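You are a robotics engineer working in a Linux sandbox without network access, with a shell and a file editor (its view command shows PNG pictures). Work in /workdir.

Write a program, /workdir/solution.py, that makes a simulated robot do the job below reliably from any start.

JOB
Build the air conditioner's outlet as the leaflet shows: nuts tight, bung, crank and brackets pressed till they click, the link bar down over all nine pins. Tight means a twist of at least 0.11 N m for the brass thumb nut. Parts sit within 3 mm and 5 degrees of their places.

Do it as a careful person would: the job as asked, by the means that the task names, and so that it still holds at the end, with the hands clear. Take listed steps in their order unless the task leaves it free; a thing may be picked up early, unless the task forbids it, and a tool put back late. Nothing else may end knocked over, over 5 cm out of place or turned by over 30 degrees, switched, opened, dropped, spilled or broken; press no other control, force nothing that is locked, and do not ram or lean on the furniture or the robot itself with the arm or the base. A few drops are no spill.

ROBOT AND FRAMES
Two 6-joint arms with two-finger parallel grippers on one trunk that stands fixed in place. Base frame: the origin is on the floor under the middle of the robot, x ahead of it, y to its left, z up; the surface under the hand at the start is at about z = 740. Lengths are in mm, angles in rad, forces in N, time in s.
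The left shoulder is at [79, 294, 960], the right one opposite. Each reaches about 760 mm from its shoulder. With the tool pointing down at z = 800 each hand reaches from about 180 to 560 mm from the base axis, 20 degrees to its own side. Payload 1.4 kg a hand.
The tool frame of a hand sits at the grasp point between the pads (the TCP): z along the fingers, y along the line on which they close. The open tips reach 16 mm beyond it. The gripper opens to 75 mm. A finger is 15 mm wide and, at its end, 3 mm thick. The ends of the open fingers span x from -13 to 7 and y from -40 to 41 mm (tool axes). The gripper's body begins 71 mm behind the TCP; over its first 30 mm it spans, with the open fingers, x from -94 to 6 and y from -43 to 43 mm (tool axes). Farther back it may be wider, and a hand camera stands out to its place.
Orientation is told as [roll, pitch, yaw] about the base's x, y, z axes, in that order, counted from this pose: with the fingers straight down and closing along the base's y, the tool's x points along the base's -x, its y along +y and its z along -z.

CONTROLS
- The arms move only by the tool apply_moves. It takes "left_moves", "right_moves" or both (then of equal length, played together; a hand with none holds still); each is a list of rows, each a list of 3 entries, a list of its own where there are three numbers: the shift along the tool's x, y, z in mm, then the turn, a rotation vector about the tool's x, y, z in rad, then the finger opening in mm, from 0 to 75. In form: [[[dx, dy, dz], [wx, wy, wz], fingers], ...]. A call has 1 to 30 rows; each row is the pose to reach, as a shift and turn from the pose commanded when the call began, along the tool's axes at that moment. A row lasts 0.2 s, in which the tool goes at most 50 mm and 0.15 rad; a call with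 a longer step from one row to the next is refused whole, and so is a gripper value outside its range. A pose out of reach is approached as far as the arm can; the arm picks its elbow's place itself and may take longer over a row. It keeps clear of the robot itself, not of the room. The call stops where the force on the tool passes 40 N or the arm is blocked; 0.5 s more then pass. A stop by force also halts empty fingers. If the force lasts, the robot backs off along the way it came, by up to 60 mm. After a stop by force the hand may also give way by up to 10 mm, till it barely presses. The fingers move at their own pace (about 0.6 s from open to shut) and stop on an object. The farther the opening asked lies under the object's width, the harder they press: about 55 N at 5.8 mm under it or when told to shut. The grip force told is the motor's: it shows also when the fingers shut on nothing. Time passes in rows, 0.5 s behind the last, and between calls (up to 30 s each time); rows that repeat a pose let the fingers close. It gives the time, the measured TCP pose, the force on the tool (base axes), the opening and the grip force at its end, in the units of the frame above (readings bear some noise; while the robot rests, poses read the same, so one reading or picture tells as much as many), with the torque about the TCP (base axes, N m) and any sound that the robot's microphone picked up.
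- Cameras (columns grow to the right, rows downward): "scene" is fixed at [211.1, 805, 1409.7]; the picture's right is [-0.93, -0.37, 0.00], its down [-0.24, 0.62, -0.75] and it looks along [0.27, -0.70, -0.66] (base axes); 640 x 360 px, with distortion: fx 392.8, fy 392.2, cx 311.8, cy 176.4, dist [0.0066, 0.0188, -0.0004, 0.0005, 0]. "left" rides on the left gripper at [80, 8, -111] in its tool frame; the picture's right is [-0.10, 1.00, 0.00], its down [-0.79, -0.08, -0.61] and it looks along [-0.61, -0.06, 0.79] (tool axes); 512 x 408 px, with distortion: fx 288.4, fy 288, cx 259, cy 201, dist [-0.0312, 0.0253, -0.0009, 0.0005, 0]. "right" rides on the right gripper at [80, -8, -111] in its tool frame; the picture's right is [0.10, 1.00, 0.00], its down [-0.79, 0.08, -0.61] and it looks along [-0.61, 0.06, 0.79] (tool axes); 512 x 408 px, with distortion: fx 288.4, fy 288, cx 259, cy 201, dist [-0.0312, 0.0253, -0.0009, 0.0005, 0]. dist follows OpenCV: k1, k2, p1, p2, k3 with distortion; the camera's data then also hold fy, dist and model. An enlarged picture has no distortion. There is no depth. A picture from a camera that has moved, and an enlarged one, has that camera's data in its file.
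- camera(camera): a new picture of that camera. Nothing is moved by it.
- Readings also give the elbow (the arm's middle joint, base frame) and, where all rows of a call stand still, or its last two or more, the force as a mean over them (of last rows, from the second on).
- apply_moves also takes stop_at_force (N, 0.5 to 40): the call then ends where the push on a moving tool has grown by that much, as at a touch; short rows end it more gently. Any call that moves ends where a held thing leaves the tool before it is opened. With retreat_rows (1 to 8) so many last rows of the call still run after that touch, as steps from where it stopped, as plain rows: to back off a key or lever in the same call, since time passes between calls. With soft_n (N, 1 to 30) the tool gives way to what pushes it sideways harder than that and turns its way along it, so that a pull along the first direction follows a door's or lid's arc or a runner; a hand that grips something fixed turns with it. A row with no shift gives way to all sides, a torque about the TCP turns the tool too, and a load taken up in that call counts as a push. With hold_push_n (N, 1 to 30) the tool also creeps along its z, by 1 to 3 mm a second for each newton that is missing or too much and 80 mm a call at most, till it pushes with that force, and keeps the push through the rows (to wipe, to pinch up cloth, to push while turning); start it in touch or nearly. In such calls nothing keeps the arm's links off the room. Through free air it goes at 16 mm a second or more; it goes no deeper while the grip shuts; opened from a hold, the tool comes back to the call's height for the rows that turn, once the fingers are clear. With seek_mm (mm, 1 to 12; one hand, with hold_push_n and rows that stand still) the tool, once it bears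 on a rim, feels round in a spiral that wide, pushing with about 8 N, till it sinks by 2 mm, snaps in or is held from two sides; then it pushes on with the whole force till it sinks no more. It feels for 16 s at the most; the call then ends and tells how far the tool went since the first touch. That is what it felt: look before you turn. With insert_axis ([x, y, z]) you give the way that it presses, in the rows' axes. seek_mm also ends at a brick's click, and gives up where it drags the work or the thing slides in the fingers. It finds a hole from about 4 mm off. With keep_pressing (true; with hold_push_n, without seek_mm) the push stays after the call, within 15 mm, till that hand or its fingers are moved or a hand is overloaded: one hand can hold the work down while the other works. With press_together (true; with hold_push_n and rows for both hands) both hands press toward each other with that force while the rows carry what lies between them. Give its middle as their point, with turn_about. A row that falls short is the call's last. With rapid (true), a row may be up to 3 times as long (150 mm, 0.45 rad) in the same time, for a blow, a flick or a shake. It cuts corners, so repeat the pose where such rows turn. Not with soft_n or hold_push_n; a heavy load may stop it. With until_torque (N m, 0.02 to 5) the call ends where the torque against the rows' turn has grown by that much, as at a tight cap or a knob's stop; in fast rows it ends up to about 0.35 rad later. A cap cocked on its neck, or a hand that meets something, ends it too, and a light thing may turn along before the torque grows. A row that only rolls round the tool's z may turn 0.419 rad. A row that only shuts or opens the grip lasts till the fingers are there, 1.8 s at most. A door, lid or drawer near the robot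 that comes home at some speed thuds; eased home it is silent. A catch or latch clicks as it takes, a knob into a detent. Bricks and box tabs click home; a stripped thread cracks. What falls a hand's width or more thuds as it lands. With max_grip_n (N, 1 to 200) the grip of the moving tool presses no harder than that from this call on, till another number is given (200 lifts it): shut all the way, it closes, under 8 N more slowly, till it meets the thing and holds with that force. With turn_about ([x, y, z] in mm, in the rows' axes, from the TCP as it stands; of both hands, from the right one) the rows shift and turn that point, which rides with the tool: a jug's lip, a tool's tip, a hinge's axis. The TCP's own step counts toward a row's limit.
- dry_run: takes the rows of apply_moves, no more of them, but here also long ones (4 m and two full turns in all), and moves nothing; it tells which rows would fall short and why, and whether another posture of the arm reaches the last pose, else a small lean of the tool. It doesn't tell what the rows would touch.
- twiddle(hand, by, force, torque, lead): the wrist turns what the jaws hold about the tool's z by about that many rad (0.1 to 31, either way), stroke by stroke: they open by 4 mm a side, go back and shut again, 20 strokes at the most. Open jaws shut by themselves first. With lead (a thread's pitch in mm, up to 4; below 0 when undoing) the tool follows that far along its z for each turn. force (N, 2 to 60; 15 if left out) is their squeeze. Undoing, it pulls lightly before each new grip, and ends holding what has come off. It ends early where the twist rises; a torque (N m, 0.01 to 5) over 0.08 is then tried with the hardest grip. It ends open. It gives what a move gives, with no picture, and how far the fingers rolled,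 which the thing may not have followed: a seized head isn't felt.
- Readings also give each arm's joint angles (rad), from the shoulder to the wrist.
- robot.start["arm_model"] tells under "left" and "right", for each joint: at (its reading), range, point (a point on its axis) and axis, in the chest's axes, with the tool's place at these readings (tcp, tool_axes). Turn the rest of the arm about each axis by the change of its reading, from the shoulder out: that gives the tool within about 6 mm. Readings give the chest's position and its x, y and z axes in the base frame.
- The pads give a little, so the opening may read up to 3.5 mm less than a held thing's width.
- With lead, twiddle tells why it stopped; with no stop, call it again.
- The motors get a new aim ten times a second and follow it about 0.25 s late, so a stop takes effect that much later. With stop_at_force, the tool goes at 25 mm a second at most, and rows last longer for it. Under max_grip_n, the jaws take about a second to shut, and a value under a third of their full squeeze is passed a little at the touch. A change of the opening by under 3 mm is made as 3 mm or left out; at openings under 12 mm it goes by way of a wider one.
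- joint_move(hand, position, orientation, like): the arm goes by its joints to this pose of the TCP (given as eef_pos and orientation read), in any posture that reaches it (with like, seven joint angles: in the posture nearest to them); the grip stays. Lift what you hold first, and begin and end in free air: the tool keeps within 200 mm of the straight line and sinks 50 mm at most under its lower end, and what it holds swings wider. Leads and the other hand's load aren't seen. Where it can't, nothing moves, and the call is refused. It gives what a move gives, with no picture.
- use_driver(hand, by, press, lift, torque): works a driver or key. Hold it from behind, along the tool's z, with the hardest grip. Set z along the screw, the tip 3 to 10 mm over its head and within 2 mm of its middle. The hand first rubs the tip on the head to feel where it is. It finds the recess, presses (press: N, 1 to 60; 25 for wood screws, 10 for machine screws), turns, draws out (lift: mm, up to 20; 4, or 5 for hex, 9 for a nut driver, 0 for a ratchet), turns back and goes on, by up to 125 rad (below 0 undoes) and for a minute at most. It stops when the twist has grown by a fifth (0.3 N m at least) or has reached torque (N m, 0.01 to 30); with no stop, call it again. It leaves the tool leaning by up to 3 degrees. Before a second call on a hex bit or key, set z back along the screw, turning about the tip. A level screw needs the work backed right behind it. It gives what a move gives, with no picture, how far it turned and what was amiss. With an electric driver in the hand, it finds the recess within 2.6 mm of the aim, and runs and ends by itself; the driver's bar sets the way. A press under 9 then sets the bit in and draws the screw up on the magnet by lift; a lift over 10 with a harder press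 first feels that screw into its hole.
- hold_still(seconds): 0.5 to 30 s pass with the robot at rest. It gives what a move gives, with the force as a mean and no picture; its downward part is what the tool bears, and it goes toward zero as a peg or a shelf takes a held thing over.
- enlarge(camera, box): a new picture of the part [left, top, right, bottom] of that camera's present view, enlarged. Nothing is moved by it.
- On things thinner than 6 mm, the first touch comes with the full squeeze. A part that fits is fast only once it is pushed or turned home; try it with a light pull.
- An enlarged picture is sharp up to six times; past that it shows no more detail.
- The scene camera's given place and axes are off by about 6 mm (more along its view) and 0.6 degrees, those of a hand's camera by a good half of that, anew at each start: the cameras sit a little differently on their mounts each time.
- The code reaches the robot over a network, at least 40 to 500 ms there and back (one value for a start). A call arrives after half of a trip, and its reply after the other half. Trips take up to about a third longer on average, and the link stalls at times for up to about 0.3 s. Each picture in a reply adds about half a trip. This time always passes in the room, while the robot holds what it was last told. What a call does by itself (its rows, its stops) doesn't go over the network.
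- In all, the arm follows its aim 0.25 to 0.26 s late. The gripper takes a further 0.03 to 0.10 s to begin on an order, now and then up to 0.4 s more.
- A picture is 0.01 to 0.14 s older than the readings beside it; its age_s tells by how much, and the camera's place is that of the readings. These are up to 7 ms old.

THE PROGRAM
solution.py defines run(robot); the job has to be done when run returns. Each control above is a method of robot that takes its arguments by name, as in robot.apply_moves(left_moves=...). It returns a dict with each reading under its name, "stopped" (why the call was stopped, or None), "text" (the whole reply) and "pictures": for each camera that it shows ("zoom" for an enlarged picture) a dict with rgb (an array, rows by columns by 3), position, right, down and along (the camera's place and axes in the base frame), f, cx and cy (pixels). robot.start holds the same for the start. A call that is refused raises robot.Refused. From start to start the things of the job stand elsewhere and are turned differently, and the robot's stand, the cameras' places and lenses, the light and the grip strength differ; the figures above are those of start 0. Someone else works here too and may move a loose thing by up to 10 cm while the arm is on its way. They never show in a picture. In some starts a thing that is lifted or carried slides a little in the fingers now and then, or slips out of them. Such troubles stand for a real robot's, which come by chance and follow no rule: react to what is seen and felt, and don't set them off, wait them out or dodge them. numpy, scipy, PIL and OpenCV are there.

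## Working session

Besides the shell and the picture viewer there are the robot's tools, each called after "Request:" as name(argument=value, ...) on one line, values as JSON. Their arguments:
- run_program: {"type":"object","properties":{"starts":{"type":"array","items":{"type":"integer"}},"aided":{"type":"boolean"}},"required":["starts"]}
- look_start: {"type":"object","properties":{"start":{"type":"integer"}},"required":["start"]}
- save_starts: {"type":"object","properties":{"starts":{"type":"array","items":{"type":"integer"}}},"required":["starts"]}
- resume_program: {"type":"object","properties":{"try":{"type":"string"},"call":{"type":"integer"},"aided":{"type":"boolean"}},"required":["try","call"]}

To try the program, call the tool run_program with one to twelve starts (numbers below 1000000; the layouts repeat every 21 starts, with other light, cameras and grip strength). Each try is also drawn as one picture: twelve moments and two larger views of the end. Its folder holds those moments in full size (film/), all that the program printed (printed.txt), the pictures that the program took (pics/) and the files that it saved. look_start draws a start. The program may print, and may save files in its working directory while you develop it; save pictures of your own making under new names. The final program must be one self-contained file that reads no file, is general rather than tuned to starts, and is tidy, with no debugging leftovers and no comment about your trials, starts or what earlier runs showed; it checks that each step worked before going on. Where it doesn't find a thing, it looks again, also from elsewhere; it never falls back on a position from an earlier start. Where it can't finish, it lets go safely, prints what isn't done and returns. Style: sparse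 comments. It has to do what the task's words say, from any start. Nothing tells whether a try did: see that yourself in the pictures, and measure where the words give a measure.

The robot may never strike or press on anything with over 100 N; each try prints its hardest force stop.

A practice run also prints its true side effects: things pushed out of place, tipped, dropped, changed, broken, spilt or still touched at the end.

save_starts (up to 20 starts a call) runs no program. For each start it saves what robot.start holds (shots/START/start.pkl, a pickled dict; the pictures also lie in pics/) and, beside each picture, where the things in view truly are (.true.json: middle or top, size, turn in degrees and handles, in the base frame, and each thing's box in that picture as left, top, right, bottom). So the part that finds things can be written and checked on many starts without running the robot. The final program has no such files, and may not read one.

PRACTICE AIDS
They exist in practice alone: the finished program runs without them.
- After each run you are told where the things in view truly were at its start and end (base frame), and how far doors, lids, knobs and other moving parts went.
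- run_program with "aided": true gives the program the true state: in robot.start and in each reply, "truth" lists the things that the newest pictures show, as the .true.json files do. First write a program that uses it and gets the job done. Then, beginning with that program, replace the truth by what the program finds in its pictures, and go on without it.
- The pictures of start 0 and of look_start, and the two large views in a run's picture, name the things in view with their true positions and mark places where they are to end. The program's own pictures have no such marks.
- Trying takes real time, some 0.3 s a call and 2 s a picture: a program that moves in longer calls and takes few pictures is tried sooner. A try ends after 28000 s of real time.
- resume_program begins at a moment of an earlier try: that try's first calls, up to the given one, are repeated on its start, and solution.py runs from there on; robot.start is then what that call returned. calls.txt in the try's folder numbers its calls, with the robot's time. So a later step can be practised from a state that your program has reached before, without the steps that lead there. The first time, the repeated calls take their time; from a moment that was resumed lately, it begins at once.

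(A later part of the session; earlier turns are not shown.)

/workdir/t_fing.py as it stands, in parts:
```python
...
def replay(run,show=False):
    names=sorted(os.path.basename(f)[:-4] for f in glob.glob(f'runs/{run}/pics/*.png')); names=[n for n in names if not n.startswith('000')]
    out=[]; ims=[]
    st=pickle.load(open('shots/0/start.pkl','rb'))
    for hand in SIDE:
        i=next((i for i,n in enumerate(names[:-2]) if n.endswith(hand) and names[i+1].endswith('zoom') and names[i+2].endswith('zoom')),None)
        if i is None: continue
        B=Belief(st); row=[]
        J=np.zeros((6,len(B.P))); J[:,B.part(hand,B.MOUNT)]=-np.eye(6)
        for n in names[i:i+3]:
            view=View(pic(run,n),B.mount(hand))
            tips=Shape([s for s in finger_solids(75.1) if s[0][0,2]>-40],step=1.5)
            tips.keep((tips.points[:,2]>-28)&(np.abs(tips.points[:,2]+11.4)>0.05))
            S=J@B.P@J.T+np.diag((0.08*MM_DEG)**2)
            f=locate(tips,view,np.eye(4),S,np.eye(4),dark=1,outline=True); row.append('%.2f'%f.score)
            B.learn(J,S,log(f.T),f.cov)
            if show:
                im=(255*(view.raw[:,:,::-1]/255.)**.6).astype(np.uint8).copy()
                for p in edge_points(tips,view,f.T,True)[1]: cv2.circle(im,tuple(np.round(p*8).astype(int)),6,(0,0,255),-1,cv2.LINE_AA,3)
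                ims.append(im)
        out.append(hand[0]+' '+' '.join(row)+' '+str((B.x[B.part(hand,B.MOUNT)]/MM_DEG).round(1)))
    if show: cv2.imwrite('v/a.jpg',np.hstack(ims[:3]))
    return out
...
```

View /workdir/v/a.jpg

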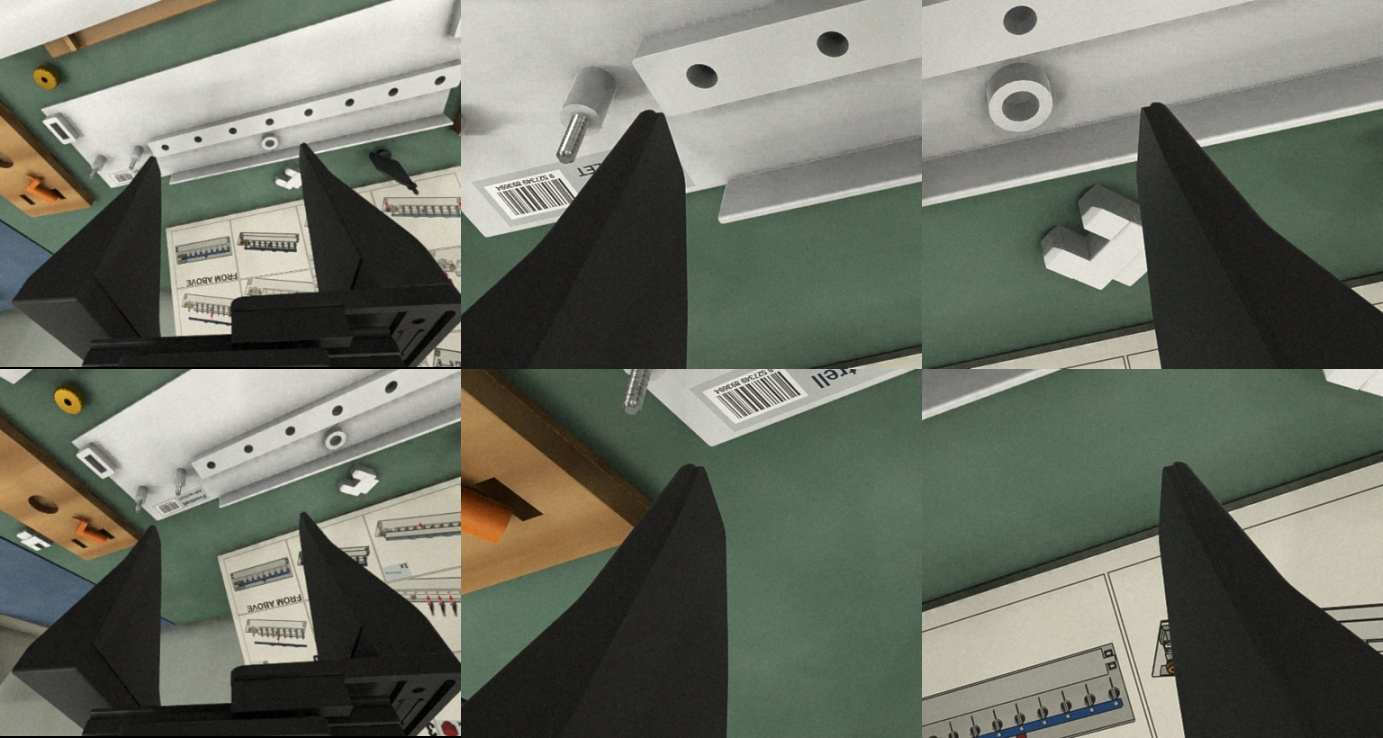

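```bash
cd /workdir && sed -i 's/ims.append(im)/ims.append(im[:408])/' t_fing.py && python t_fing.py | cut -c1-200
```

```text
['l 0.66 0.78 0.10 [-1.4  4.2  4.1 -0.3 -0.2  0.3]']
024_start20 ['l 1.00 0.95 0.98 [-2.   1.3  2.2 -0.1  0.  -0.1]', 'r 0.99 0.93 0.92 [ 2.7 -2.1  2.5 -0.   0.  -0. ]']
024_start21 ['l 0.98 0.95 0.98 [ 1.7 -2.1 -6.5 -0.  -0.2  0.3]', 'r 0.99 0.92 0.97 [-0.5  0.  -4.  -0.2 -0.2 -0. ]']
024_start22 ['l 0.99 0.94 0.98 [ 1.3  1.3 -4.1  0.1  0.2  0. ]', 'r 1.00 0.97 0.90 [-0.2  1.5  2.5 -0.2 -0.2 -0.2]']
024_start26 ['l 0.99 0.97 0.98 [ 1.   0.2  1.3 -0.2  0.1  0.1]', 'r 0.99 0.98 0.95 [ 0.5 -2.8 -0.9  0.1  0.   0.1]']
024_start27 ['l 0.90 0.95 0.85 [ 2.8  0.7 -2.8 -0.3  0.2  0.2]', 'r 0.99 0.97 0.97 [ 6.2 -4.  -5.  -0.   0.4 -0.1]']
024_start29 ['l 0.94 0.90 0.88 [ 0.4 -3.4  4.8  0.3  0.1 -0.1]', 'r 0.99 0.98 0.92 [-0.4 -2.1 -0.7  0.6  0.1 -0.4]']
024_start30 ['l 0.86 0.97 0.97 [-7.2 -1.3  5.4 -0.2  0.1  0.1]', 'r 0.99 0.98 0.98 [ 4.4  6.2 -6.8  0.  -0.1  0. ]']
024_start33 ['l 0.98 0.95 0.97 [ 2.5  2.5 -2.5 -0.2  0.1  0.2]', 'r 0.99 0.97 0.94 [ 1.6  0.1 -3.3 -0.1  0.4  0. ]']
024_start34 ['l 0.99 0.95 0.97 [ 0.8  0.5  2.4 -0.1  0.3 -0.1]', 'r 0.95 0.98 0.82 [ 1.5  1.3 -3.   0.2  0.1 -0. ]']
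024_start36 ['l 1.00 0.97 0.98 [-0.1 -1.6  2.2 -0.1  0.   0. ]', 'r 0.99 0.98 0.95 [-1.5  0.7  2.3 -0.   0.1 -0. ]']
024_start37 ['l 0.99 0.98 0.98 [-0.2 -5.9 -1.5 -0.2  0.2  0.2]', 'r 0.99 0.97 0.95 [-2.7  0.3  2.1  0.3  0.5 -0.2]']
024_start39 ['l 0.99 0.90 0.97 [ 0.9 -0.5 -3.1  0.2  0.   0.3]', 'r 1.00 0.95 0.89 [-3.6 -3.5 -1.4  0.  -0.3 -0.1]']
025_start10 ['l 0.99 0.95 0.98 [-1.4 -2.1  1.2  0.2  0.1 -0. ]', 'r 1.00 0.98 0.94 [-1.3  2.2  2.8  0.1  0.4 -0. ]']
025_start11 ['l 0.90 0.95 0.78 [ 2.9  0.4 -1.6  0.1  0.1 -0. ]', 'r 0.98 0.97 0.93 [-5.7 -1.8  4.4  0.1 -0.1  0.2]']
025_start14 ['l 1.00 0.90 0.98 [ 1.8 -1.1 -0.1  0.3  0.3  0.2]', 'r 0.99 0.98 0.92 [ 1.1 -3.1 -0.9 -0.1 -0.1  0. ]']
025_start17 ['l 1.00 0.95 1.00 [ 4.7  3.3 -2.9 -0.   0.1  0.1]', 'r 1.00 0.98 0.93 [ 0.3  0.2  7.4  0.3  0.1 -0.2]']
025_start19 ['l 0.98 0.95 0.97 [ 5.4  0.3 -1.5 -0.2  0.4  0.3]', 'r 0.99 0.98 0.97 [ 2.8 -0.1 -3.6  0.1  0.1  0.1]']
025_start2 ['l 1.00 0.95 0.98 [-0.3 -0.9 -0.8  0.   0.3  0. ]', 'r 1.00 0.98 0.86 [-2.8 -1.3  4.8 -0.2 -0.1 -0. ]']
025_start20 ['l 1.00 0.95 0.98 [-2.   1.2  2.2 -0.1  0.  -0.1]', 'r 0.99 0.95 0.88 [ 2.7 -2.1  2.5  0.   0.   0. ]']
025_start3 ['l 0.93 0.95 0.98 [ 4.6  3.5 -1.   0.2  0.  -0.2]', 'r 0.99 0.97 0.87 [ 1.2 -2.2  0.9  0.2 -0.2 -0.3]']
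025_start4 ['l 0.90 0.98 0.98 [ 6.3 -5.2 -3.6 -0.1  0.2  0.1]', 'r 0.96 0.98 0.97 [ 2.6 -0.5 -1.3  0.2  0.2  0. ]']
025_start7 ['l 1.00 0.95 0.97 [-1.7  2.1  0.1  0.1 -0.4  0.1]', 'r 0.95 0.98 0.93 [ 0.8  0.7  1.4 -0.2  0.2 -0.1]']
026_start42 ['l 1.00 0.97 0.98 [ 1.  -4.5 -0.4 -0.1  0.1  0.1]', 'r 0.99 0.92 0.89 [-7.  -1.   4.9 -0.   0.1 -0.1]']
026_start44 ['l 0.99 0.97 0.97 [-1.2 -2.5  5.4 -0.2  0.   0.3]', 'r 1.00 0.98 0.90 [ 2.4 -2.2  2.1 -0.2  0.3  0.1]']
026_start45 ['l 0.93 0.97 0.98 [ 4.1  1.5 -2.2  0.   0.4  0.1]', 'r 0.94 0.95 0.95 [-1.9  0.8  2.9 -0.2 -0.1 -0.1]']
026_start46 ['l 0.97 0.94 0.91 [-4.  -0.9  0.   0.2 -0.2 -0.2]', 'r 1.00 0.98 0.86 [-3.4 -5.   2.2  0.  -0.1 -0. ]']
026_start47 ['l 0.99 0.98 0.98 [ 6.7  1.7 -6.4 -0.2  0.   0.3]', 'r 0.98 0.98 0.94 [ 0.1 -0.  -1.3  0.1  0.4 -0.3]']
026_start49 ['l 1.00 0.92 0.98 [1.5 0.6 1.5 0.1 0.2 0.1]', 'r 0.94 0.98 0.95 [-0.7  2.4 -4.3 -0.   0.2 -0. ]']
026_start51 ['l 0.95 0.97 0.98 [ 1.2 -1.   1.5  0.3  0.2 -0. ]', 'r 0.99 0.90 0.95 [ 3.   2.  -2.7 -0.2  0.   0. ]']
026_start54 ['l 0.96 0.92 0.95 [-3.9 -2.4 -1.2 -0.2 -0.2  0.3]', 'r 1.00 0.95 0.94 [-2.3 -1.4  2.2 -0.1  0.   0.3]']
026_start57 ['l 1.00 0.97 0.98 [ 1.1 -1.4 -1.6  0.5  0.2 -0.1]', 'r 1.00 0.98 0.90 [ 1.4  1.1  6.3 -0.1  0.4 -0.1]']
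026_start59 ['l 0.99 0.93 0.98 [2.8 1.  0.8 0.  0.2 0.3]', 'r 0.99 0.97 0.97 [ 0.5  0.   0.4 -0.   0.2  0.2]']
026_start60 ['l 0.66 0.78 0.10 [-1.4  4.2  4.1 -0.3 -0.2  0.3]']
026_start62 ['l 0.98 0.93 0.96 [-4.6 -4.7  6.7  0.1 -0.2  0.1]', 'r 0.99 0.95 0.95 [ 3.5 -3.1 -2.1  0.2  0.3  0.1]']
```

View /workdir/v/a.jpg

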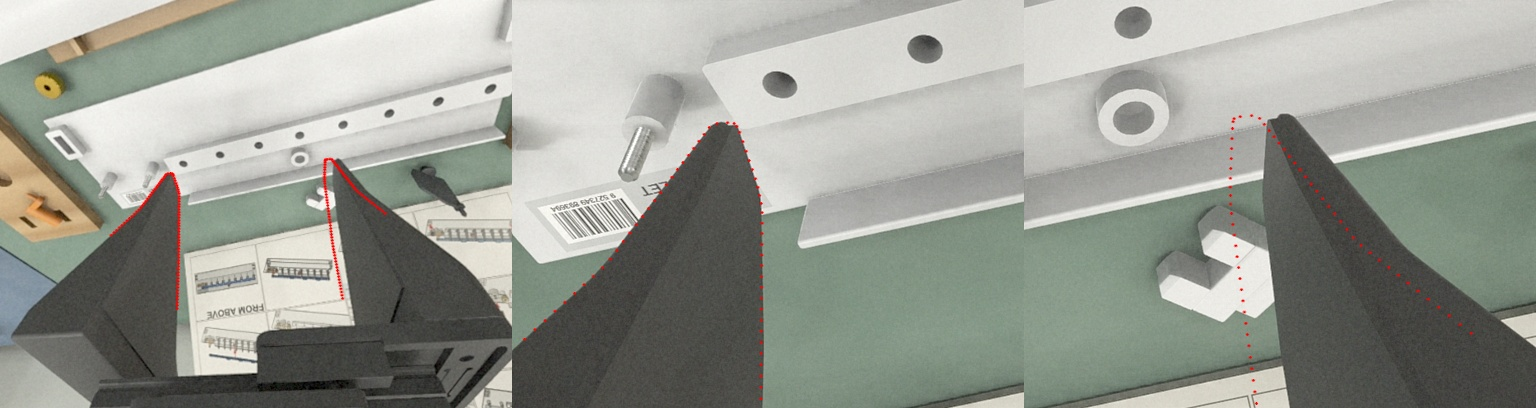

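```bash
cd /workdir && for s in 42 45 46 49 54; do echo "== $s"; sed -n '/FIT louvre/,$p' runs/026_start$s/out.txt | grep -A14 "placed" | grep -v "trim\|release" | cut -c1-190 | head -24; done; grep -h "measure louvre" runs/025_start*/out.txt runs/026_start{47,51,57,59}/out.txt | cut -c1-150
```

```text
== 42
2135 c1139  placed F [-1.   1.9  3.4]
2139 c1142     v408 see base 1.00/9 s1 [ 0.6 -1.2  0.4 -0.1 -0.1 -0.1] 
2139 c1143     v409 see base 0.81/10 s1 [-0.1 -1.1  0.2 -0.  -0.  -0. ] 
2139 c1143     v409 see louvre 1.00/89 s1 [-0.1 -0.   2.8  0.   0.1  0.1] 
2139 c1143  measure louvre [ -0.  -39.1  29.6] [  -0.1   -0.  -179.9] ray [-6.4  0.   7.6] base [514.9  47.7] -90.2
2139 c1143    misfit [0.4 2.7]
2144 c1146     v410 see base 0.97/91 s1 [-1.4  0.8 -0.1  0.   0.1 -0. ] 
2144 c1147     v411 see base 0.96/92 s0 [-0.  -0.1 -0.  -0.   0.  -0. ] 
2144 c1147     v411 see louvre 0.99/105 s1 [ 0.2 -0.5  2.2 -0.2 -1.   0. ] 
2144 c1147  measure louvre [  0.5 -38.8  29.1] [   1.    -0.2 -180. ] ray [-3.1 -3.7  8.8] base [514.1  48.2] -90.3
2144 c1147    misfit [0.5 3.3]
2144 c1147 PRINT again: the louvre does not sit in its place
--
2176 c1170  placed F [-5.6  3.3  2.1]
2180 c1173     v421 see base 0.97/10 s0 [ 3.  -3.8  0.1 -0.  -0.  -0.9] 
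2180 c1174     v422 see base 0.76/9 s0 [-0.1 -1.1 -0.2  0.1  0.  -0. ] 
2180 c1174     v422 see louvre 1.00/89 s9 [-3.3 -0.2  2.6 -0.1  0.3  0.9] 
2180 c1174  measure louvre [ -0.  -42.2  29.4] [  -0.3   -0.1 -179.4] ray [-6.5 -0.1  7.6] base [518.1  43.8] -90.8
2180 c1174    misfit [5.3 2.9]
2187 c1177     v423 see base 0.68/120 s8 [-3.7  0.4  0.8 -0.  -0.1  0.7] 
2187 c1178     v424 see base 0.88/93 s1 [ 0.   0.1  0.2 -0.  -0.1  0. ] 
2187 c1178     v424 see louvre 1.00/103 s1 [ 0.8  0.4  0.2  0.  -2.   0.1] 
2187 c1178  measure louvre [ -0.3 -38.2  27.1] [   1.9    0.  -179.9] ray [-3.2 -3.6  8.8] base [513.8  44.6] -90.2
2187 c1178    misfit [1.1 0.9]
== 45
2518 c1389  placed F [4.1 1.7 4.3]
2522 c1392     v496 see base 1.00/6 s0 [ 0.9  0.3  0.3  0.  -0.1  0. ] BAD
2527 c1395     v497 see base 0.79/35 s0 [-0.6 -6.2 -0.1 -0.   0.  -0.4] 
2539 c1398     v498 see base 0.89/113 s16 [11.3  0.7  4.2  0.2 -0.5 -0.3] 
2539 c1399     v499 see base 0.81/118 s0 [ 0.   0.   0.1  0.  -0.   0. ] 
2539 c1399     v499 see louvre 0.57/159 s3 [0.1 0.1 0.2 0.3 3.4 0. ] BAD
2539 c1399  measure louvre None ray [ 2.8 -9.4  1.9] base [834.2 -99.1] -87.7
2543 c1402     v500 see base 0.83/83 s2 [ 1.5 -0.3  1.7  0.  -0.2 -0.3] 
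2543 c1403     v501 see base 0.81/83 s0 [-0.1  0.1 -0.  -0.  -0.  -0. ] 
2543 c1403     v501 see louvre 0.59/152 s1 [-0.1 -0.   1.2 -0.3 -1.7 -0.1] BAD
2543 c1403  measure louvre None ray [ 2.9 -9.2  2.8] base [834.6 -99.2] -87.9
== 46
2354 c1070  placed F [2.4 0.5 4.7]
2358 c1073     v395 see base 1.00/3 s5 [-3.5  0.  -0.  -0.   0.1 -0.4] BAD
2365 c1076     v396 see base 0.97/97 s0 [ 0.2 -0.3 -0.3 -0.1  0.   0.1] 
2374 c1078     v397 see base 0.94/5 s0 [-0.5 -0.4 -0.2 -0.   0.   0.1] BAD
2378 c1080     v398 see base 0.97/97 s0 [ 0.3 -0.4 -0.3 -0.1  0.   0.1] 
2385 c1083     v399 see base 0.00/0 s0 [0. 0. 0. 0. 0. 0.] BAD
2392 c1086     v400 see base 0.97/98 s0 [ 0.4 -0.3 -0.  -0.   0.   0.1] 
2400 c1089     v401 see base 0.99/35 s0 [ 4.1 -3.4 -0.2 -0.   0.  -0. ] 
--
2444 c1113  placed F [-2.1 -0.5  3.1]
2448 c1116     v412 see base 1.00/30 s0 [-0.5  0.1 -0.2  0.   0.   0.1] 
2448 c1117     v413 see base 1.00/49 s0 [-0.1  0.  -0.1  0.   0.   0. ] 
2448 c1117     v413 see louvre 1.00/89 s1 [ 0.8 -0.1  3.1 -0.2  0.2 -0. ] 
2448 c1117  measure louvre [  0.  -39.8  29.9] [ 0.2  0.2 -0. ] ray [-8.4 -0.   5.4] base [507.9 -66. ] 88.6
2448 c1117    misfit [0.8 3.7]
2455 c1120     v414 see base 0.78/6 s0 [ 0.3  0.1  0.   0.  -0.  -0. ] BAD
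2460 c1122     v415 see base 0.97/99 s0 [ 0.3 -0.2 -0.1 -0.   0.   0.1] 
2467 c1125     v416 see base 0.91/23 s1 [-6.1  4.2  0.2 -0.  -0.  -0.1] 
2467 c1126     v417 see base 0.00/0 s0 [ 0.  0.  0. -0.  0. -0.] BAD
2467 c1126     v417 see louvre 0.92/143 s4 [ 0.9 -0.5  5.3 -0.   1.5  0. ] 
--
2511 c1149  placed F [3.2 0.1 4.4]
2515 c1152     v427 see base 0.99/56 s2 [ 0.8 -0.8  0.5  0.  -0.   0.2] 
2515 c1153     v428 see base 1.00/11 s0 [ 0.1 -0.1  0.  -0.   0.   0. ] 
== 49
2155 c1172  placed F [0.8 0.7 2.9]
2158 c1175     v435 see base 0.92/6 s0 [ 0.5  0.   0.1  0.  -0.   0.1] BAD
2168 c1178     v436 see base 0.80/20 s0 [ 1.  -2.   0.1  0.  -0.  -0.7] 
2180 c1180     v437 see base 0.91/64 s0 [ 0.4  1.2 -0.4  0.   0.  -0.3] 
2180 c1181     v438 see base 0.91/63 s0 [ 0.  0.  0.  0. -0. -0.] 
2180 c1181     v438 see louvre 0.63/142 s11 [0.2 0.1 9.2 0.9 1.8 0.1] 
2180 c1181  measure louvre [ -0.2 -38.6  36. ] [  -1.8    0.6 -180. ] ray [ 4.5 -8.4  3. ] base [797.2  11.9] -98.0
2180 c1181    misfit [ 0.5 11.8]
2195 c1185     v439 see base 0.79/99 s9 [ 4.3 -1.   4.  -0.2 -0.4  0.2] 
2195 c1186     v440 see base 0.75/102 s2 [-0.3  0.2 -0.5  0.   0.  -0. ] 
== 54
2103 c1165  placed F [-2.5  0.9  3.3]
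2106 c1168     v426 see base 0.97/11 s0 [ 0.3 -0.8  0.2 -0.1 -0.   0. ] 
2106 c1169     v427 see base 1.00/11 s0 [-0.  -0.3 -0.  -0.   0.   0. ] 
2106 c1169     v427 see louvre 1.00/86 s1 [-0.2  0.1  2.5  0.2  0.1 -0.1] 
2106 c1169  measure louvre [  0.  -39.2  29.4] [ -0.1   0.2 179.9] ray [-6.5 -0.   7.6] base [514.  117.1] -90.5
2106 c1169    misfit [0.4 3.2]
2112 c1172     v428 see base 0.94/143 s1 [ 0.4  0.6  0.2  0.  -0.1  0.1] 
2112 c1173     v429 see base 0.95/143 s0 [ 0.  0. -0.  0. -0. -0.] 
2112 c1173     v429 see louvre 0.99/151 s1 [ 0.1 -0.5  1.7 -0.1 -1.1 -0. ] 
2112 c1173  measure louvre [  0.5 -38.9  28.6] [  1.1  -0.1 180. ] ray [-1.6 -4.6  8.7] base [513.8 117.6] -90.4
2112 c1173    misfit [0.5 2.6]
2112 c1173 PRINT again: the louvre does not sit in its place
--
2143 c1195  placed F [ 4.1 -1.4  4.6]
2147 c1198     v439 see base 1.00/10 s1 [ 0.2 -1.1  0.3 -0.1 -0.   0.1] 
2147 c1199     v440 see base 0.97/11 s0 [ 0.  -0.2  0.  -0.  -0.   0. ] 
2147 c1199     v440 see louvre 1.00/85 s1 [-0.4  0.1  2.8  0.3  0.2 -0.1] 
2147 c1199  measure louvre [  0.  -39.4  29.6] [ -0.2   0.3 179.9] ray [-6.5  0.   7.6] base [513.8 117.8] -90.3
2147 c1199    misfit [0.7 3.7]
2152 c1202     v441 see base 0.95/143 s0 [ 0.   0.7 -0.1  0.  -0.  -0. ] 
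2152 c1203     v442 see base 0.95/142 s0 [ 0.1 -0.1 -0.1  0.  -0.  -0. ] 
2152 c1203     v442 see louvre 0.99/152 s1 [-0.1 -0.6  1.7 -0.  -1.1 -0. ] 
2152 c1203  measure louvre [  0.6 -39.1  28.6] [  1.1  -0.  180. ] ray [-1.7 -4.5  8.8] base [513.5 118.2] -90.4
2152 c1203    misfit [0.6 2.3]
1975 c1038  measure louvre [ -0.  -37.2  29.5] [  -0.    -0.2 -180. ] ray [5.3 0.2 8.5] base [468.2 -42.2] -89.7
1981 c1042  measure louvre [ -0.5 -39.1  28.9] [  1.1   0.  180. ] ray [ 3.2 -3.7  8.7] base [469.5 -39. ] -89.6
2020 c1069  measure louvre [  0.  -39.2  29.4] [ -0.1  -0.  179.6] ray [ 5.7 -0.1  8.2] base [470.  -38.5] -89.4
2026 c1073  measure louvre [ -0.2 -39.   28.4] [  1.6  -0.  179.9] ray [ 3.1 -3.8  8.7] base [470.8 -38.6] -89.6
2132 c1077  measure louvre [ -0.3 -38.6  28.5] [   0.6    0.1 -179.9] ray [ 4.2 -4.6  7.8] base [468.3  45.2] -92.5
2107 c1066  measure louvre [ -0.  -39.1  29.5] [  -0.2    0.1 -179.9] ray [-6.4 -0.   7.7] base [520.1  91.7] -92.5
2113 c1070  measure louvre [  0.6 -38.7  28.5] [   0.7   -0.  -180. ] ray [-1.4 -4.6  8.8] base [518.8  92.9] -92.2
2505 c1237  measure louvre [  0.  -39.5  30.1] [ -0.2   0.1 179.9] ray [-5.9 -0.   8.1] base [508.3  52.8] -84.2
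2511 c1241  measure louvre [  0.3 -38.8  28.5] [   1.2   -0.  -179.9] ray [-2.  -4.3  8.8] base [506.8  53.4] -84.2
3720 c1838  measure louvre [  0.1 -39.5  28.4] [-1.  -0.1  0.2] ray [-6.3  4.   6.6] base [516.9 -45.6] 92.0
1905 c1026  measure louvre [ -0.  -44.7  29. ] [ -0.4   0.1 179.9] ray [-6.5 -0.4  7.6] base [509.5  60.1] -97.0
1913 c1030  measure louvre [  1.1 -39.2  28.7] [  0.3  -0.1 180. ] ray [-1.1 -4.5  8.9] base [503.4  60.9] -96.8
2351 c1067  measure louvre [  0.  -39.2  30.9] [ 0.2  0.4 -0. ] ray [5.1 0.1 8.6] base [508.5 111.7] -91.3
2359 c1071  measure louvre [ -0.2 -38.1  27.2] [1.8 0.1 0. ] ray [-1.4 -4.6  8.8] base [507.2 113.1] -91.6
2460 c1274  measure louvre [  0.  -40.3  28.8] [  -0.2   -0.  -179.9] ray [-6. -0.  8.] base [536.3  86.1] -93.5
2475 c1213  measure louvre [  0.  -39.5  29.8] [ -0.2  -0.1 179.9] ray [-6. -0.  8.] base [554.4  92.6] -89.7
2482 c1217  measure louvre [  1.  -39.3  29. ] [  0.4  -0.1 180. ] ray [-1.7 -4.5  8.7] base [553.7  92.5] -89.6
```

```bash
cd /workdir && cat src/scene.py
```

```text
# ---------------------------------------------------------------- finding things

GRID_X, GRID_Y, CELL = np.arange(60, 1000, 4.0), np.arange(-720, 800, 4.0), 4.0
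Blob = collections.namedtuple('Blob', 'p mm patch middle known')


def colours(view, white):
    hue, sat, val = cv2.split(cv2.cvtColor((view.img / white).astype(np.float32), cv2.COLOR_RGB2HSV))
    hue = (hue + 30) % 360 - 30
    out = np.zeros(hue.shape, np.uint8)
    out[(sat < 0.1) | (sat < 0.25) & (hue > 15) & (hue < 105)] = PALE
    out[(hue >= 105) & (hue < 180) & (sat >= 0.1) & (sat < 0.4)] = MAT
    out[val < 0.3] = DARK
    # Mat and wood keep their tint in the shade.
    red, green, blue = cv2.split(cv2.GaussianBlur((view.img / white).astype(np.float32), (0, 0), 1.0))
    out[(val < 0.3) & (green - (red + blue) / 2 > 0.112 * (green + 0.02))] = MAT
    out[(hue > 17) & (hue < 40) & (sat > 0.3) & (val > 0.2) | (val < 0.3) & (red - blue > 0.35 * (red + 0.02))] = WOOD
    for colour, lo, hi, least in ((BRASS, 34, 62, 0.6), (ORANGE, 15, 28, 0.65), (ORANGE, 15, 26, 0.55), (RED, -15, 15, 0.5),
                                  (BLUE, 200, 230, 0.45)):
        out[(hue >= lo) & (hue < hi) & (sat > least) & (val > 0.06)] = colour
    # Brass that mirrors wood is as red as wood in the shade.
    _, patch = cv2.connectedComponents(((out == BRASS) | (hue >= 27) & (hue < 34) & (sat > 0.75) & (val > 0.06)).astype(np.uint8))
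    share = np.bincount(patch.ravel(), (out == BRASS).ravel()) / np.maximum(np.bincount(patch.ravel()), 1)
    out[share[patch] > 0.2] = BRASS
    return out


def plan_view(views, masks, z):
    """For each cell of the plane at height z, the share of the pictures whose mask covers it."""
    pts = np.stack(np.meshgrid(GRID_X, GRID_Y, [z], indexing='ij'), -1)[:, :, 0]
    share, weight = np.zeros((2,) + pts.shape[:2], np.float32)
    for view, mask in zip(views, masks):
        local = apply(inv(view.T), pts)
        uv = view.pixels(local)
        w = view.free(uv) * (local[..., 2] > 30) * (100 / np.linalg.norm(local, axis=2)) ** 3
        share += w * sample(mask.astype(np.float32), uv)
        weight += w
    return share / (weight + 1e-5)


def oblongs(share, length, width, most):
    """Places and headings at which an oblong of that size stands out."""
    n = int(math.hypot(length, width) / 2 / CELL) + 7
    x, y = np.meshgrid(*[np.arange(-n, n + 1) * CELL] * 2, indexing='ij')
    yaws = np.arange(0, math.pi, min(5 * DEG, width / length))
    worth = []
    for a in yaws:
        out = np.maximum(np.abs(x * math.cos(a) + y * math.sin(a)) - length / 2,
                         np.abs(y * math.cos(a) - x * math.sin(a)) - width / 2)
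        inside, ring = out < 0, (out > 4) & (out < 22)
        worth.append(cv2.filter2D(share, -1, inside / inside.sum() - ring / ring.sum(), borderType=cv2.BORDER_CONSTANT))
    which, worth = np.argmax(worth, 0), np.max(worth, 0)
    peaks = np.argwhere((worth == cv2.dilate(worth, disc(12))) & (worth > 0.25))
    peaks = sorted(map(tuple, peaks), key=lambda p: -worth[p])[:most]
    return [shift(GRID_X[i], GRID_Y[j]) @ rot_z(yaws[which[i, j]]) for i, j in peaks]


def level_pivot(kind, T):
    return pose(kind.middle, T[:3, :3].T)


class Scene:
    """What lies where, as far as the pictures have shown it."""

    def __init__(self, belief):
        self.belief, self.things, self.white, self.base = belief, [], {}, None
        self.bare, self.strange = np.zeros((2, len(GRID_X), len(GRID_Y)), bool)
        self.outline = oblong(GRID_X[0], GRID_X[-1], GRID_Y[0], GRID_Y[-1])
        self.mistaken = []

    def all(self, kind):
        return [t for t in self.things if t.kind is kind]

    def loose(self, kind):
        return [t for t in self.all(kind) if t.seat is None and not t.held]

    def missing(self, kind):
        return len(self.all(kind)) < kind.count

    def forget(self, thing):
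        self.belief.forget(thing)
        if thing in self.things:
            self.things.remove(thing)

    def standing(self, but=None):
        for thing in self.things:
            if thing.seat is not None and thing is not but:
                thing.T = self.base.T @ thing.seat
        return [t for t in self.things if not t.held and t is not but]

    def paint(self, view):
        if view.colours is None:
            white = self.white.get(view.hand)
            view.colours = colours(view, np.percentile(view.img[~view.blocked], 93, axis=0) if white is None else white)
        return view.colours

    def screens(self, view, thing, T):
        """The other things that may hide some of this one."""
        found = [(BEAM, np.eye(4))] * bool(min(view.T[0, 3], T[0, 3]) < 200)
        tool = view.T @ inv(self.belief.mount(view.hand))
        ray = apply(T, thing.kind.middle) - view.T[:3, 3]
        for other in self.standing(thing) + [t for t in [view.load] if t and t.held and t is not thing]:
            To = tool @ other.T if other.held else other.T
            d = apply(To, other.kind.middle) - view.T[:3, 3]
            beside = np.linalg.norm(d - ray * np.clip(d @ ray / (ray @ ray), 0, 1))
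            if beside < other.kind.radius + thing.kind.radius and other.kind is not LEAFLET:
                found.append((other.kind.shape, To))
        return found

    def weigh(self, view, thing):
        view.T = self.belief.camera(view)
        self.paint(view)
        found = self.belief.match(view, thing, () if thing.held else self.screens(view, thing, thing.T))
        found.shown = found.amount > 8
        found.worth = found.score if found.shown and found.surprise < 60 else -1.0
        return found

    def see(self, view, thing, least=0.55, slip=None):
        """Refines the thing's pose on this picture, if it shows there about as expected or has slipped that far."""
        found = self.weigh(view, thing)
        if slip and found.worth < (0.7 if thing.held else 0.85):
            origin = np.zeros(3) if thing.held else None
            with self.belief.trial():
                self.belief.loosen(thing, slip, origin)
                wider = self.weigh(view, thing)
            # The farther a held part is to have moved, the more of its edges must speak for that.
            gain = (1.12 + 0.03 * wider.surprise + 0.01 * np.linalg.norm(wider.update[2][3:]) / DEG) * thing.held
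            if wider.worth > max(found.worth + 0.1, least, 0.6) and wider.worth * wider.amount > gain * found.worth * found.amount:
                self.belief.loosen(thing, slip, origin)
                found = wider
        found.good = found.worth >= least
        if found.good:
            self.belief.accept(view, found)
        return found

    def find_large(self, kind, views, least=0.4, fallen=None):
        """Finds such a thing where it belongs, or where it has fallen onto something of that height."""
        thing = (self.all(kind) + [Thing(kind)])[0]
        masks = []
        for view in views:
            view.T = self.belief.camera(view)
            mask = (self.paint(view) == kind.colour) & self.telling(view, kind.colour)
            for other in self.standing(thing):
                if other.kind.colour == kind.colour and (other.kind is not LEAFLET or kind is not BASE):
                    mask &= ~silhouette(other.kind.shape.solids, view, other.T, 3)
            masks.append(mask)
        aloft = kind in (BAR, LOUVRE)
        rest = TABLE + (15 * aloft if fallen is None else fallen)
        length, width = (420, 130) if kind is LEAFLET else (kind.high - kind.low)[:2]
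        share = plan_view(views, masks, rest + (0 if kind is LEAFLET else min(kind.high[2], 15) / 2))
        if kind is LEAFLET:
            share = cv2.morphologyEx(share, cv2.MORPH_CLOSE, disc(4))
        places = oblongs(share, length, width, 3)
        laid = [t.T for t in self.all(BAR) + self.all(LOUVRE)]
        if kind is RACK and laid:
            between = shift(*np.mean(laid, 0)[:2, 3]) @ rot_z(heading(laid[0]))
            places = [T for T in places if gap(T, between)[0] < 110] + [between]
        spread = (25, 25, 2, 2, 2, 4) if kind is LEAFLET else (14, 4, 5, 1.5, 1, 2) if aloft else (20, 20, 1.5, 0.5, 0.5, 4)
        spread, best = (spread if fallen is None else (14, 6, 7, 10, 4, 3)), None
        for place in places:
            for flip in range(360 // kind.turn % 2 + 1):
                T = raised(place, rest) @ rot_z(flip * math.pi) @ shift(y=-width / 2 * (kind is LEAFLET))
                if thing.T is not None and kind.turn == 360 and T[:3, 0] @ thing.T[:3, 0] < 0 and not aloft:
                    continue
                shown = sorted(views, key=lambda v: -silhouette(kind.shape.solids, v, T)[~v.blocked].sum())[:2]
                candidate, agree, amount = Thing(kind), 0.0, 0.0
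                with self.belief.trial():
                    self.belief.put(candidate, T, spread, T)
                    for view in shown:
                        found = self.belief.match(view, candidate, self.screens(view, thing, T))
                        agree, amount = agree + found.score * found.amount, amount + found.amount
                        if found.score > 0.5:
                            self.belief.accept(view, found)
                if agree / (amount + 10) > least:
                    least, best = agree / (amount + 10), candidate.T
            if least > 0.8:
                break
        if best is None:
            return None
        if aloft or kind is LEAFLET:
            self.belief.put(thing, best, (6, 4, 4, 1.5, 1, 1.5), best)
        else:
            self.belief.put(thing, shift(*best[:2, 3], TABLE) @ rot_z(heading(best)), (10, 10, 0.2, 0.05, 0.05, 2))
        if thing not in self.things:
            self.things.append(thing)
        thing.worth = least
        return thing

    def beneath(self, p):
        """The things that parts can rest on, each with how far p lies within its outline."""
        boards = [t for t in self.things if t.kind in BOARDS]
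        return [(t, (t.kind.high - np.abs(apply(inv(t.T), p)))[:2].min()) for t in boards]

    def floors(self, p):
        """The heights that a part near p may rest at, each with the height of the surface around it."""
        found, covered = [], False
        for thing, inside in self.beneath(p):
            x, y, _ = apply(inv(thing.T), p)
            top = TABLE + BOARDS[thing.kind]
            covered |= inside > 15
            if inside > -15:
                found.append((top, top))
                found += [(TABLE + z, top) for hx, hy, r, z in HOLLOWS.get(thing.kind, ())
                          if math.hypot(x - hx, y - hy) < r + 14]
        return found + [(TABLE, TABLE)] * (not covered)

    def borne(self, p, surface):
        """Whether a surface of that height lies open under p."""
        boards = self.beneath(p)
        if surface == TABLE:
            return all(inside < 0 for _, inside in boards)
        return any(inside > -4 for _, inside in boards)

    def inside(self, p):
        return cv2.pointPolygonTest(np.float32(self.outline), (float(p[0]), float(p[1])), True)

    def table(self):
        cells = np.zeros(self.bare.shape, np.uint8)
        cv2.fillConvexPoly(cells, np.int32((self.outline - (GRID_X[0], GRID_Y[0])) / CELL)[:, ::-1], 1)
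        return cv2.erode(cells, disc(1)) > 0

    def telling(self, view, colour):
        """The pixels at which a part of that colour would stand out."""
        mask = ~view.blocked
        if colour in (PALE, DARK):
            p = view.on_plane(np.stack(np.meshgrid(np.arange(view.w), np.arange(view.h)), -1), TABLE)
            if colour == PALE:
                mask &= sample(np.pad(self.table(), 1).astype(np.uint8), (p[..., 1::-1] - (GRID_Y[0], GRID_X[0])) / CELL + 1) > 0
            mask &= ~silhouette(BEAM.solids, view, np.eye(4), view.f[0] / 30)
        return mask

    def blobs(self, view, colour, but=None):
        """Patches of that colour, of a part's size, that no known thing accounts for."""
        paint, known = self.paint(view), self.telling(view, colour)
        for other in self.standing(but):
            if other.kind.colour == colour:
                known &= ~silhouette(other.kind.shape.solids, view, other.T, view.f[0] / (25 if other.kind is LEAFLET else 110))
        mask = ((paint == colour) & known).astype(np.uint8)
        if colour == PALE:
            mask = cv2.morphologyEx(mask, cv2.MORPH_OPEN, disc(1 + view.f[0] / 700))
        found, masks = [], [(cv2.morphologyEx(mask, cv2.MORPH_CLOSE, disc(view.f[0] / 280)), 1.2)]
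        for mask, thin in masks:
            n, index, stats, middles = cv2.connectedComponentsWithStats(mask)
            for i in np.flatnonzero(stats[1:, 4] > 20) + 1:
                p = view.on_plane(middles[i], TABLE + (35 if colour == DARK else 10))
                mm = apply(inv(view.T), p)[2] / view.f[0]
                area, length = stats[i, 4] * mm * mm, stats[i, 2:4].max() * mm
                if not 0 < mm * view.f[0] < 650 or self.inside(p) < -20 or not 70 < area < 6000:
                    continue
                if length > 85 and thin < 3:
                    # A part's patch may hang together with the line of some edge.
                    masks.append((cv2.morphologyEx(np.uint8(index == i), cv2.MORPH_OPEN, disc(max(thin / mm, 1))), thin + 1))
                if area < 3500 and length < 100 and shoulder_distance(nearest_hand(p), p) < 800:
                    away = cv2.distanceTransform((index != i).astype(np.uint8), cv2.DIST_L2, 3)
                    ground = [MAT] + [t.kind.colour for t, inside in self.beneath(p) if inside > -40 and t.kind.colour != colour]
                    around = (away > 3) & (away < 4 + 8 / mm) & known
                    if around.any() and np.isin(paint[around], ground).mean() > (0.15 if colour == DARK else 0.3):
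                        found.append(Blob(p, mm, index == i, middles[i], known))
        return found

    def identify(self, view, kind, blob, thing=None, leaning=False):
        """The pose of such a part that best explains the patch."""
        cut, uv = view.window(blob.middle, 1.5 * kind.radius / blob.mm, 56)
        target = sample(blob.patch.astype(np.float32), uv) > 0.5
        known = view.free(uv, 0) & (sample(blob.known.astype(np.float32), uv) > 0.5)
        well = silhouette([[apply(t.T, t.kind.shape.well)] for t in self.all(PARTS_BLOCK)], cut, np.eye(4))

        def centre(mask):
            return np.argwhere(mask).mean(0)[::-1] if mask.any() else vec(28, 28)

        def overlap(T, surface):
            mask = silhouette(kind.shape.solids, cut, T, floor=surface)
            if well.any():
                mask |= silhouette(kind.shape.solids, cut, T) & well
            mask &= known
            return (mask & target).sum() / max((mask | target).sum(), 1), centre(mask)

        def guess(rest, yaw, floor, surface):
            z = floor + apply(rest, kind.middle)[2]
            T = shift(*view.on_plane(blob.middle, z)[:2], floor) @ rot_z(yaw * DEG) @ rest
            T = pose(cut.on_plane(aim, z) - cut.on_plane(overlap(T, surface)[1], z)) @ T
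            bonus = 0.1 * min(blob.mm + 0.2, 1) * (rest[2, 2] > 0.99 and kind not in (CRANK, BRACKET))
            bonus -= 0.12 * (not leaning and not self.borne(apply(T, kind.middle), surface))
            return overlap(T, surface)[0] + bonus, bonus, T, (rest, yaw, floor, surface)

        aim = centre(target)
        guesses = [guess(rest, yaw, *floor) for rest in kind.rests + kind.leanings * leaning
                   for floor in self.floors(view.on_plane(blob.middle, TABLE + 8 + apply(rest, kind.middle)[2]))
                   for yaw in range(0, (kind.turn or 1) if abs(rest[2, 2]) > 0.99 else 360, 20)]
        guesses.sort(key=lambda g: -g[0])
        best, tried = None, []
        outside, inside = (cv2.distanceTransform(m.astype(np.uint8), cv2.DIST_L2, 3) for m in (~blob.patch, blob.patch | ~blob.known))
        away = np.where(blob.known, np.where(blob.patch, 0.5 - inside, outside - 0.5), np.nan).astype(np.float32)
        screens = self.screens(view, thing or Thing(kind), guesses[0][2])
        for share, bonus, T, (rest, yaw, floor, surface) in guesses:
            if share < max(0.4, guesses[0][0] - 0.2) or len(tried) == 8:
                break
            if any(np.abs(T[:3, 1:] - other[:3, 1:]).max(0) @ (1, 1, 0.15) < 0.55 for other in tried):
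                continue
            tried.append(T)
            spins = kind.turn or abs(T[2, 2]) < 0.9
            T = max((guess(rest, yaw + d * bool(spins), floor, surface) for d in (0, -7, 7)), key=lambda g: g[0])[2]
            spread = (6, 6, 7, 15, 15, 12) if leaning else (4, 4, 1.5, 1.5, 1.5, 12 if spins else 0.1)
            how = kind.shape, [view], T, spread, level_pivot(kind, T)
            near = fit(*how, np.maximum(kind.radius * vec(0.3, 0.2, 0.14, 0.1, 0.07) / blob.mm, 3), True,
                       screens=screens, away=away, floor=surface - 0.5).T
            near = max(T, near, key=lambda T: overlap(T, surface)[0])
            reaches = [r for r in (14, 9, 6, 4) if r < 2.5 / blob.mm] + [3, 2, 2]
            found = fit(*how, reaches, dark=kind.dark, screens=screens, start=near)
            found.worth = overlap(found.T, surface)[0] + 0.6 * found.score + bonus
            if kind is MOTOR:
                shaft = silhouette(kind.shape.solids[-1:], view, found.T, 1)
                found.worth += 0.15 if (view.colours[shaft] == BRASS).sum() > 0.06 * shaft.sum() else -0.15
            found.rest, found.floor = rest, floor
            if best is None or found.worth > best.worth:
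                best = found
        return best

    def taken(self, kind, T, but=None):
        """Whether a like part is known to be there."""
        p = apply(T, kind.middle)
        for other in [t for t in self.standing(but) if t.kind in SMALL and t.kind.colour == kind.colour]:
            sure = other.seat is not None or other in self.belief.things
            if np.linalg.norm((other.middle() - p)[:2 + sure]) < (0.4 if sure else 0.8) * kind.radius + 8 * (not sure):
                return True
        return False

    def find_small(self, views, leaning=False):
        """Adds the parts that are still missing."""
        for view in views:
            view.T = self.belief.camera(view)
        for colour in sorted({k.colour for k in SMALL if self.missing(k)}):
            patches = [(view, blob) for view in views for blob in self.blobs(view, colour)]
            finds = []
            for view, blob in sorted(patches, key=lambda vb: vb[1].mm):
                if any(f.worth > 1.3 and (silhouette(k.shape.solids, view, f.T) & blob.patch).sum() > 0.3 * blob.patch.sum()
                       for k, f in finds):
                    continue
                for kind in (k for k in SMALL if k.colour == colour and self.missing(k)):
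                    found = self.identify(view, kind, blob, leaning=leaning)
                    if found and found.score > 0.5 and self.inside(found.T[:3, 3]) > -8:
                        found.worth -= 0.002 * max(gap(found.T, self.base.T)[0] - 520, 0)
                        finds += [(kind, found)] * bool(found.worth > 0.9)
            for kind, found in sorted(finds, key=lambda kf: -kf[1].worth):
                thing = Thing(kind, found.T)
                mistaken = [p for k, p in self.mistaken if k is kind and np.linalg.norm(thing.middle() - p) < 0.8 * kind.radius + 8]
                if self.missing(kind) and not self.taken(kind, found.T) and found.worth > min(0.9 + 0.2 * len(mistaken), 1.3):
                    thing.worth = found.worth
                    self.things.append(thing)

    def gone(self, view, thing):
        """Whether the picture shows the thing's place without it."""
        mask = silhouette(thing.kind.shape.solids, view, thing.T)
        whole, (u, v) = mask.sum(), view.project(thing.middle())
        if not (0 < u < view.w and 0 < v < view.h and whole > 40):
            return False
        mask &= ~view.blocked
        for shape, T in self.screens(view, thing, thing.T):
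            if T[2, 3] + shape.corners[:, 2].max() > TABLE + 26:
                mask &= ~silhouette(shape.solids[1:] if shape is BASE.shape else shape.solids, view, T)
        near = silhouette(thing.kind.shape.solids, view, thing.T, view.f[0] / 30 * (thing.kind in SMALL))
        return mask.sum() > 0.7 * whole and (near & (self.paint(view) == thing.kind.colour)).sum() < 0.2 * whole

    def review(self, view):
        """Brings the scene up to date with one wide picture."""
        for board in [t for t in self.things if t.kind in (BASE, VANE_BLOCK, PARTS_BLOCK)]:
            if (silhouette(board.kind.shape.solids[:1], view, board.T) & ~view.blocked).sum() > 6000:
                self.see(view, board, 0.7)
        for thing in [t for kind in SMALL for t in self.loose(kind) if self.gone(view, t)]:
            self.forget(thing)
        self.find_small([view])

    def examine(self, view, thing):
        """Finds out anew, from a close picture, how a small part lies; its worth tells how plain that is."""
        kind = thing.kind
        blobs = [b for b in self.blobs(view, kind.colour, thing) if np.linalg.norm((b.p - thing.middle())[:2]) < kind.radius + 25]
        finds = []
        for leaning in (False, True):
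            if all(f.worth < 1.35 for f in finds):
                for found in [f for f in (self.identify(view, kind, b, thing, leaning) for b in blobs) if f]:
                    found.worth -= 0.06 * leaning
                    finds += [found] * bool(found.worth > 0.95 and not self.taken(kind, found.T, thing))
        spin = 4 if kind.turn or abs(thing.T[2, 2]) < 0.9 else 0.1
        ways, least, worth = [(thing.T, (6, 6, 1.5, 2, 2, 1.5 * spin), 0.0)], 0.62 if kind is MOTOR else 0.72, 0.0
        if finds:
            found = max(finds, key=lambda f: f.worth - 0.01 * gap(f.T, thing.T)[0])
            turn = found.T @ inv(found.rest)
            flat = shift(*turn[:2, 3], found.floor) @ rot_z(heading(turn)) @ found.rest
            stands = found.rest[2, 2] > 0.99
            spin, least, worth = 0.1 if stands and not kind.turn else 4, 0.55, found.worth
            ways = [(found.T, (4, 4, 5, 8, 8, spin), 0.0)]
            if any(found.rest is rest for rest in kind.rests):
                ways.append((flat, (4, 4, 0.4, 0.4, 0.4, spin) if stands else (4, 4, 0.7, 1.5, 1.5, spin), 0.07))
        if kind is MOTOR:
            ways += [(T @ rot_z(math.pi), *rest) for T, *rest in ways]
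        scores = []
        for T, spread, bonus in ways:
            with self.belief.trial():
                self.belief.put(thing, T, spread)
                scores.append(self.see(view, thing, 0).score + bonus)
        T, spread, at_rest = ways[np.argmax(scores)]
        self.belief.put(thing, T, spread)
        thing.worth = worth if at_rest else min(worth, 1.0)
        return self.see(view, thing, least).good

    def study(self, views):
        """Makes what it can of a set of pictures."""
        for view in views:
            if self.base is None:
                self.base = self.find_large(BASE, [view], 0.75)
                if self.base:
                    self.see(view, self.base)
        if self.base is None:
            return
        plates = {v: silhouette(BASE.shape.solids[:1], v, self.base.T) for v in views}
        for view in sorted(views, key=lambda v: -plates[v].sum()):
            view.T = self.belief.camera(view)
            plate = silhouette(BASE.shape.solids[:1], view, self.base.T) & ~view.blocked
            if plate.sum() > 2500 and self.see(view, self.base, 0.8).good and view.hand not in self.white:
                plate = silhouette(BASE.shape.solids[:1], view, self.base.T) & ~view.blocked
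                self.white[view.hand] = np.percentile(view.img[plate], 70, axis=0)
            view.colours = None
        self.bare |= plan_view(views, [self.paint(v) == MAT for v in views], TABLE) > 0.6
        cells = np.argwhere(cv2.morphologyEx(self.bare.astype(np.uint8), cv2.MORPH_OPEN, disc(3)))
        if len(cells):
            self.outline = cv2.boxPoints(cv2.minAreaRect(np.float32(cells * CELL + (GRID_X[0], GRID_Y[0]))))
        for kind in (LOUVRE, BAR, VANE_BLOCK, PARTS_BLOCK, RACK, LEAFLET):
            if not self.all(kind) and self.find_large(kind, views):
                for view in views:
                    self.see(view, self.all(kind)[0], 0.7)
        covered = plan_view(views, [~np.isin(self.paint(v), (MAT, DARK, 0)) for v in views], TABLE + 8) > 0.8
        self.find_small(views)
        covered = covered.astype(np.uint8)
        for thing in self.standing():
            cells = (apply(thing.T, thing.kind.shape.corners)[:, :2] - (GRID_X[0], GRID_Y[0])) / CELL
            hull = cv2.convexHull(np.int32(cells[:, ::-1]))
            cv2.fillConvexPoly(covered, hull, 0)
            cv2.polylines(covered, [hull], True, 0, 12)
        self.strange |= (cv2.morphologyEx(covered, cv2.MORPH_OPEN, disc(4)) > 0) & self.table()
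```

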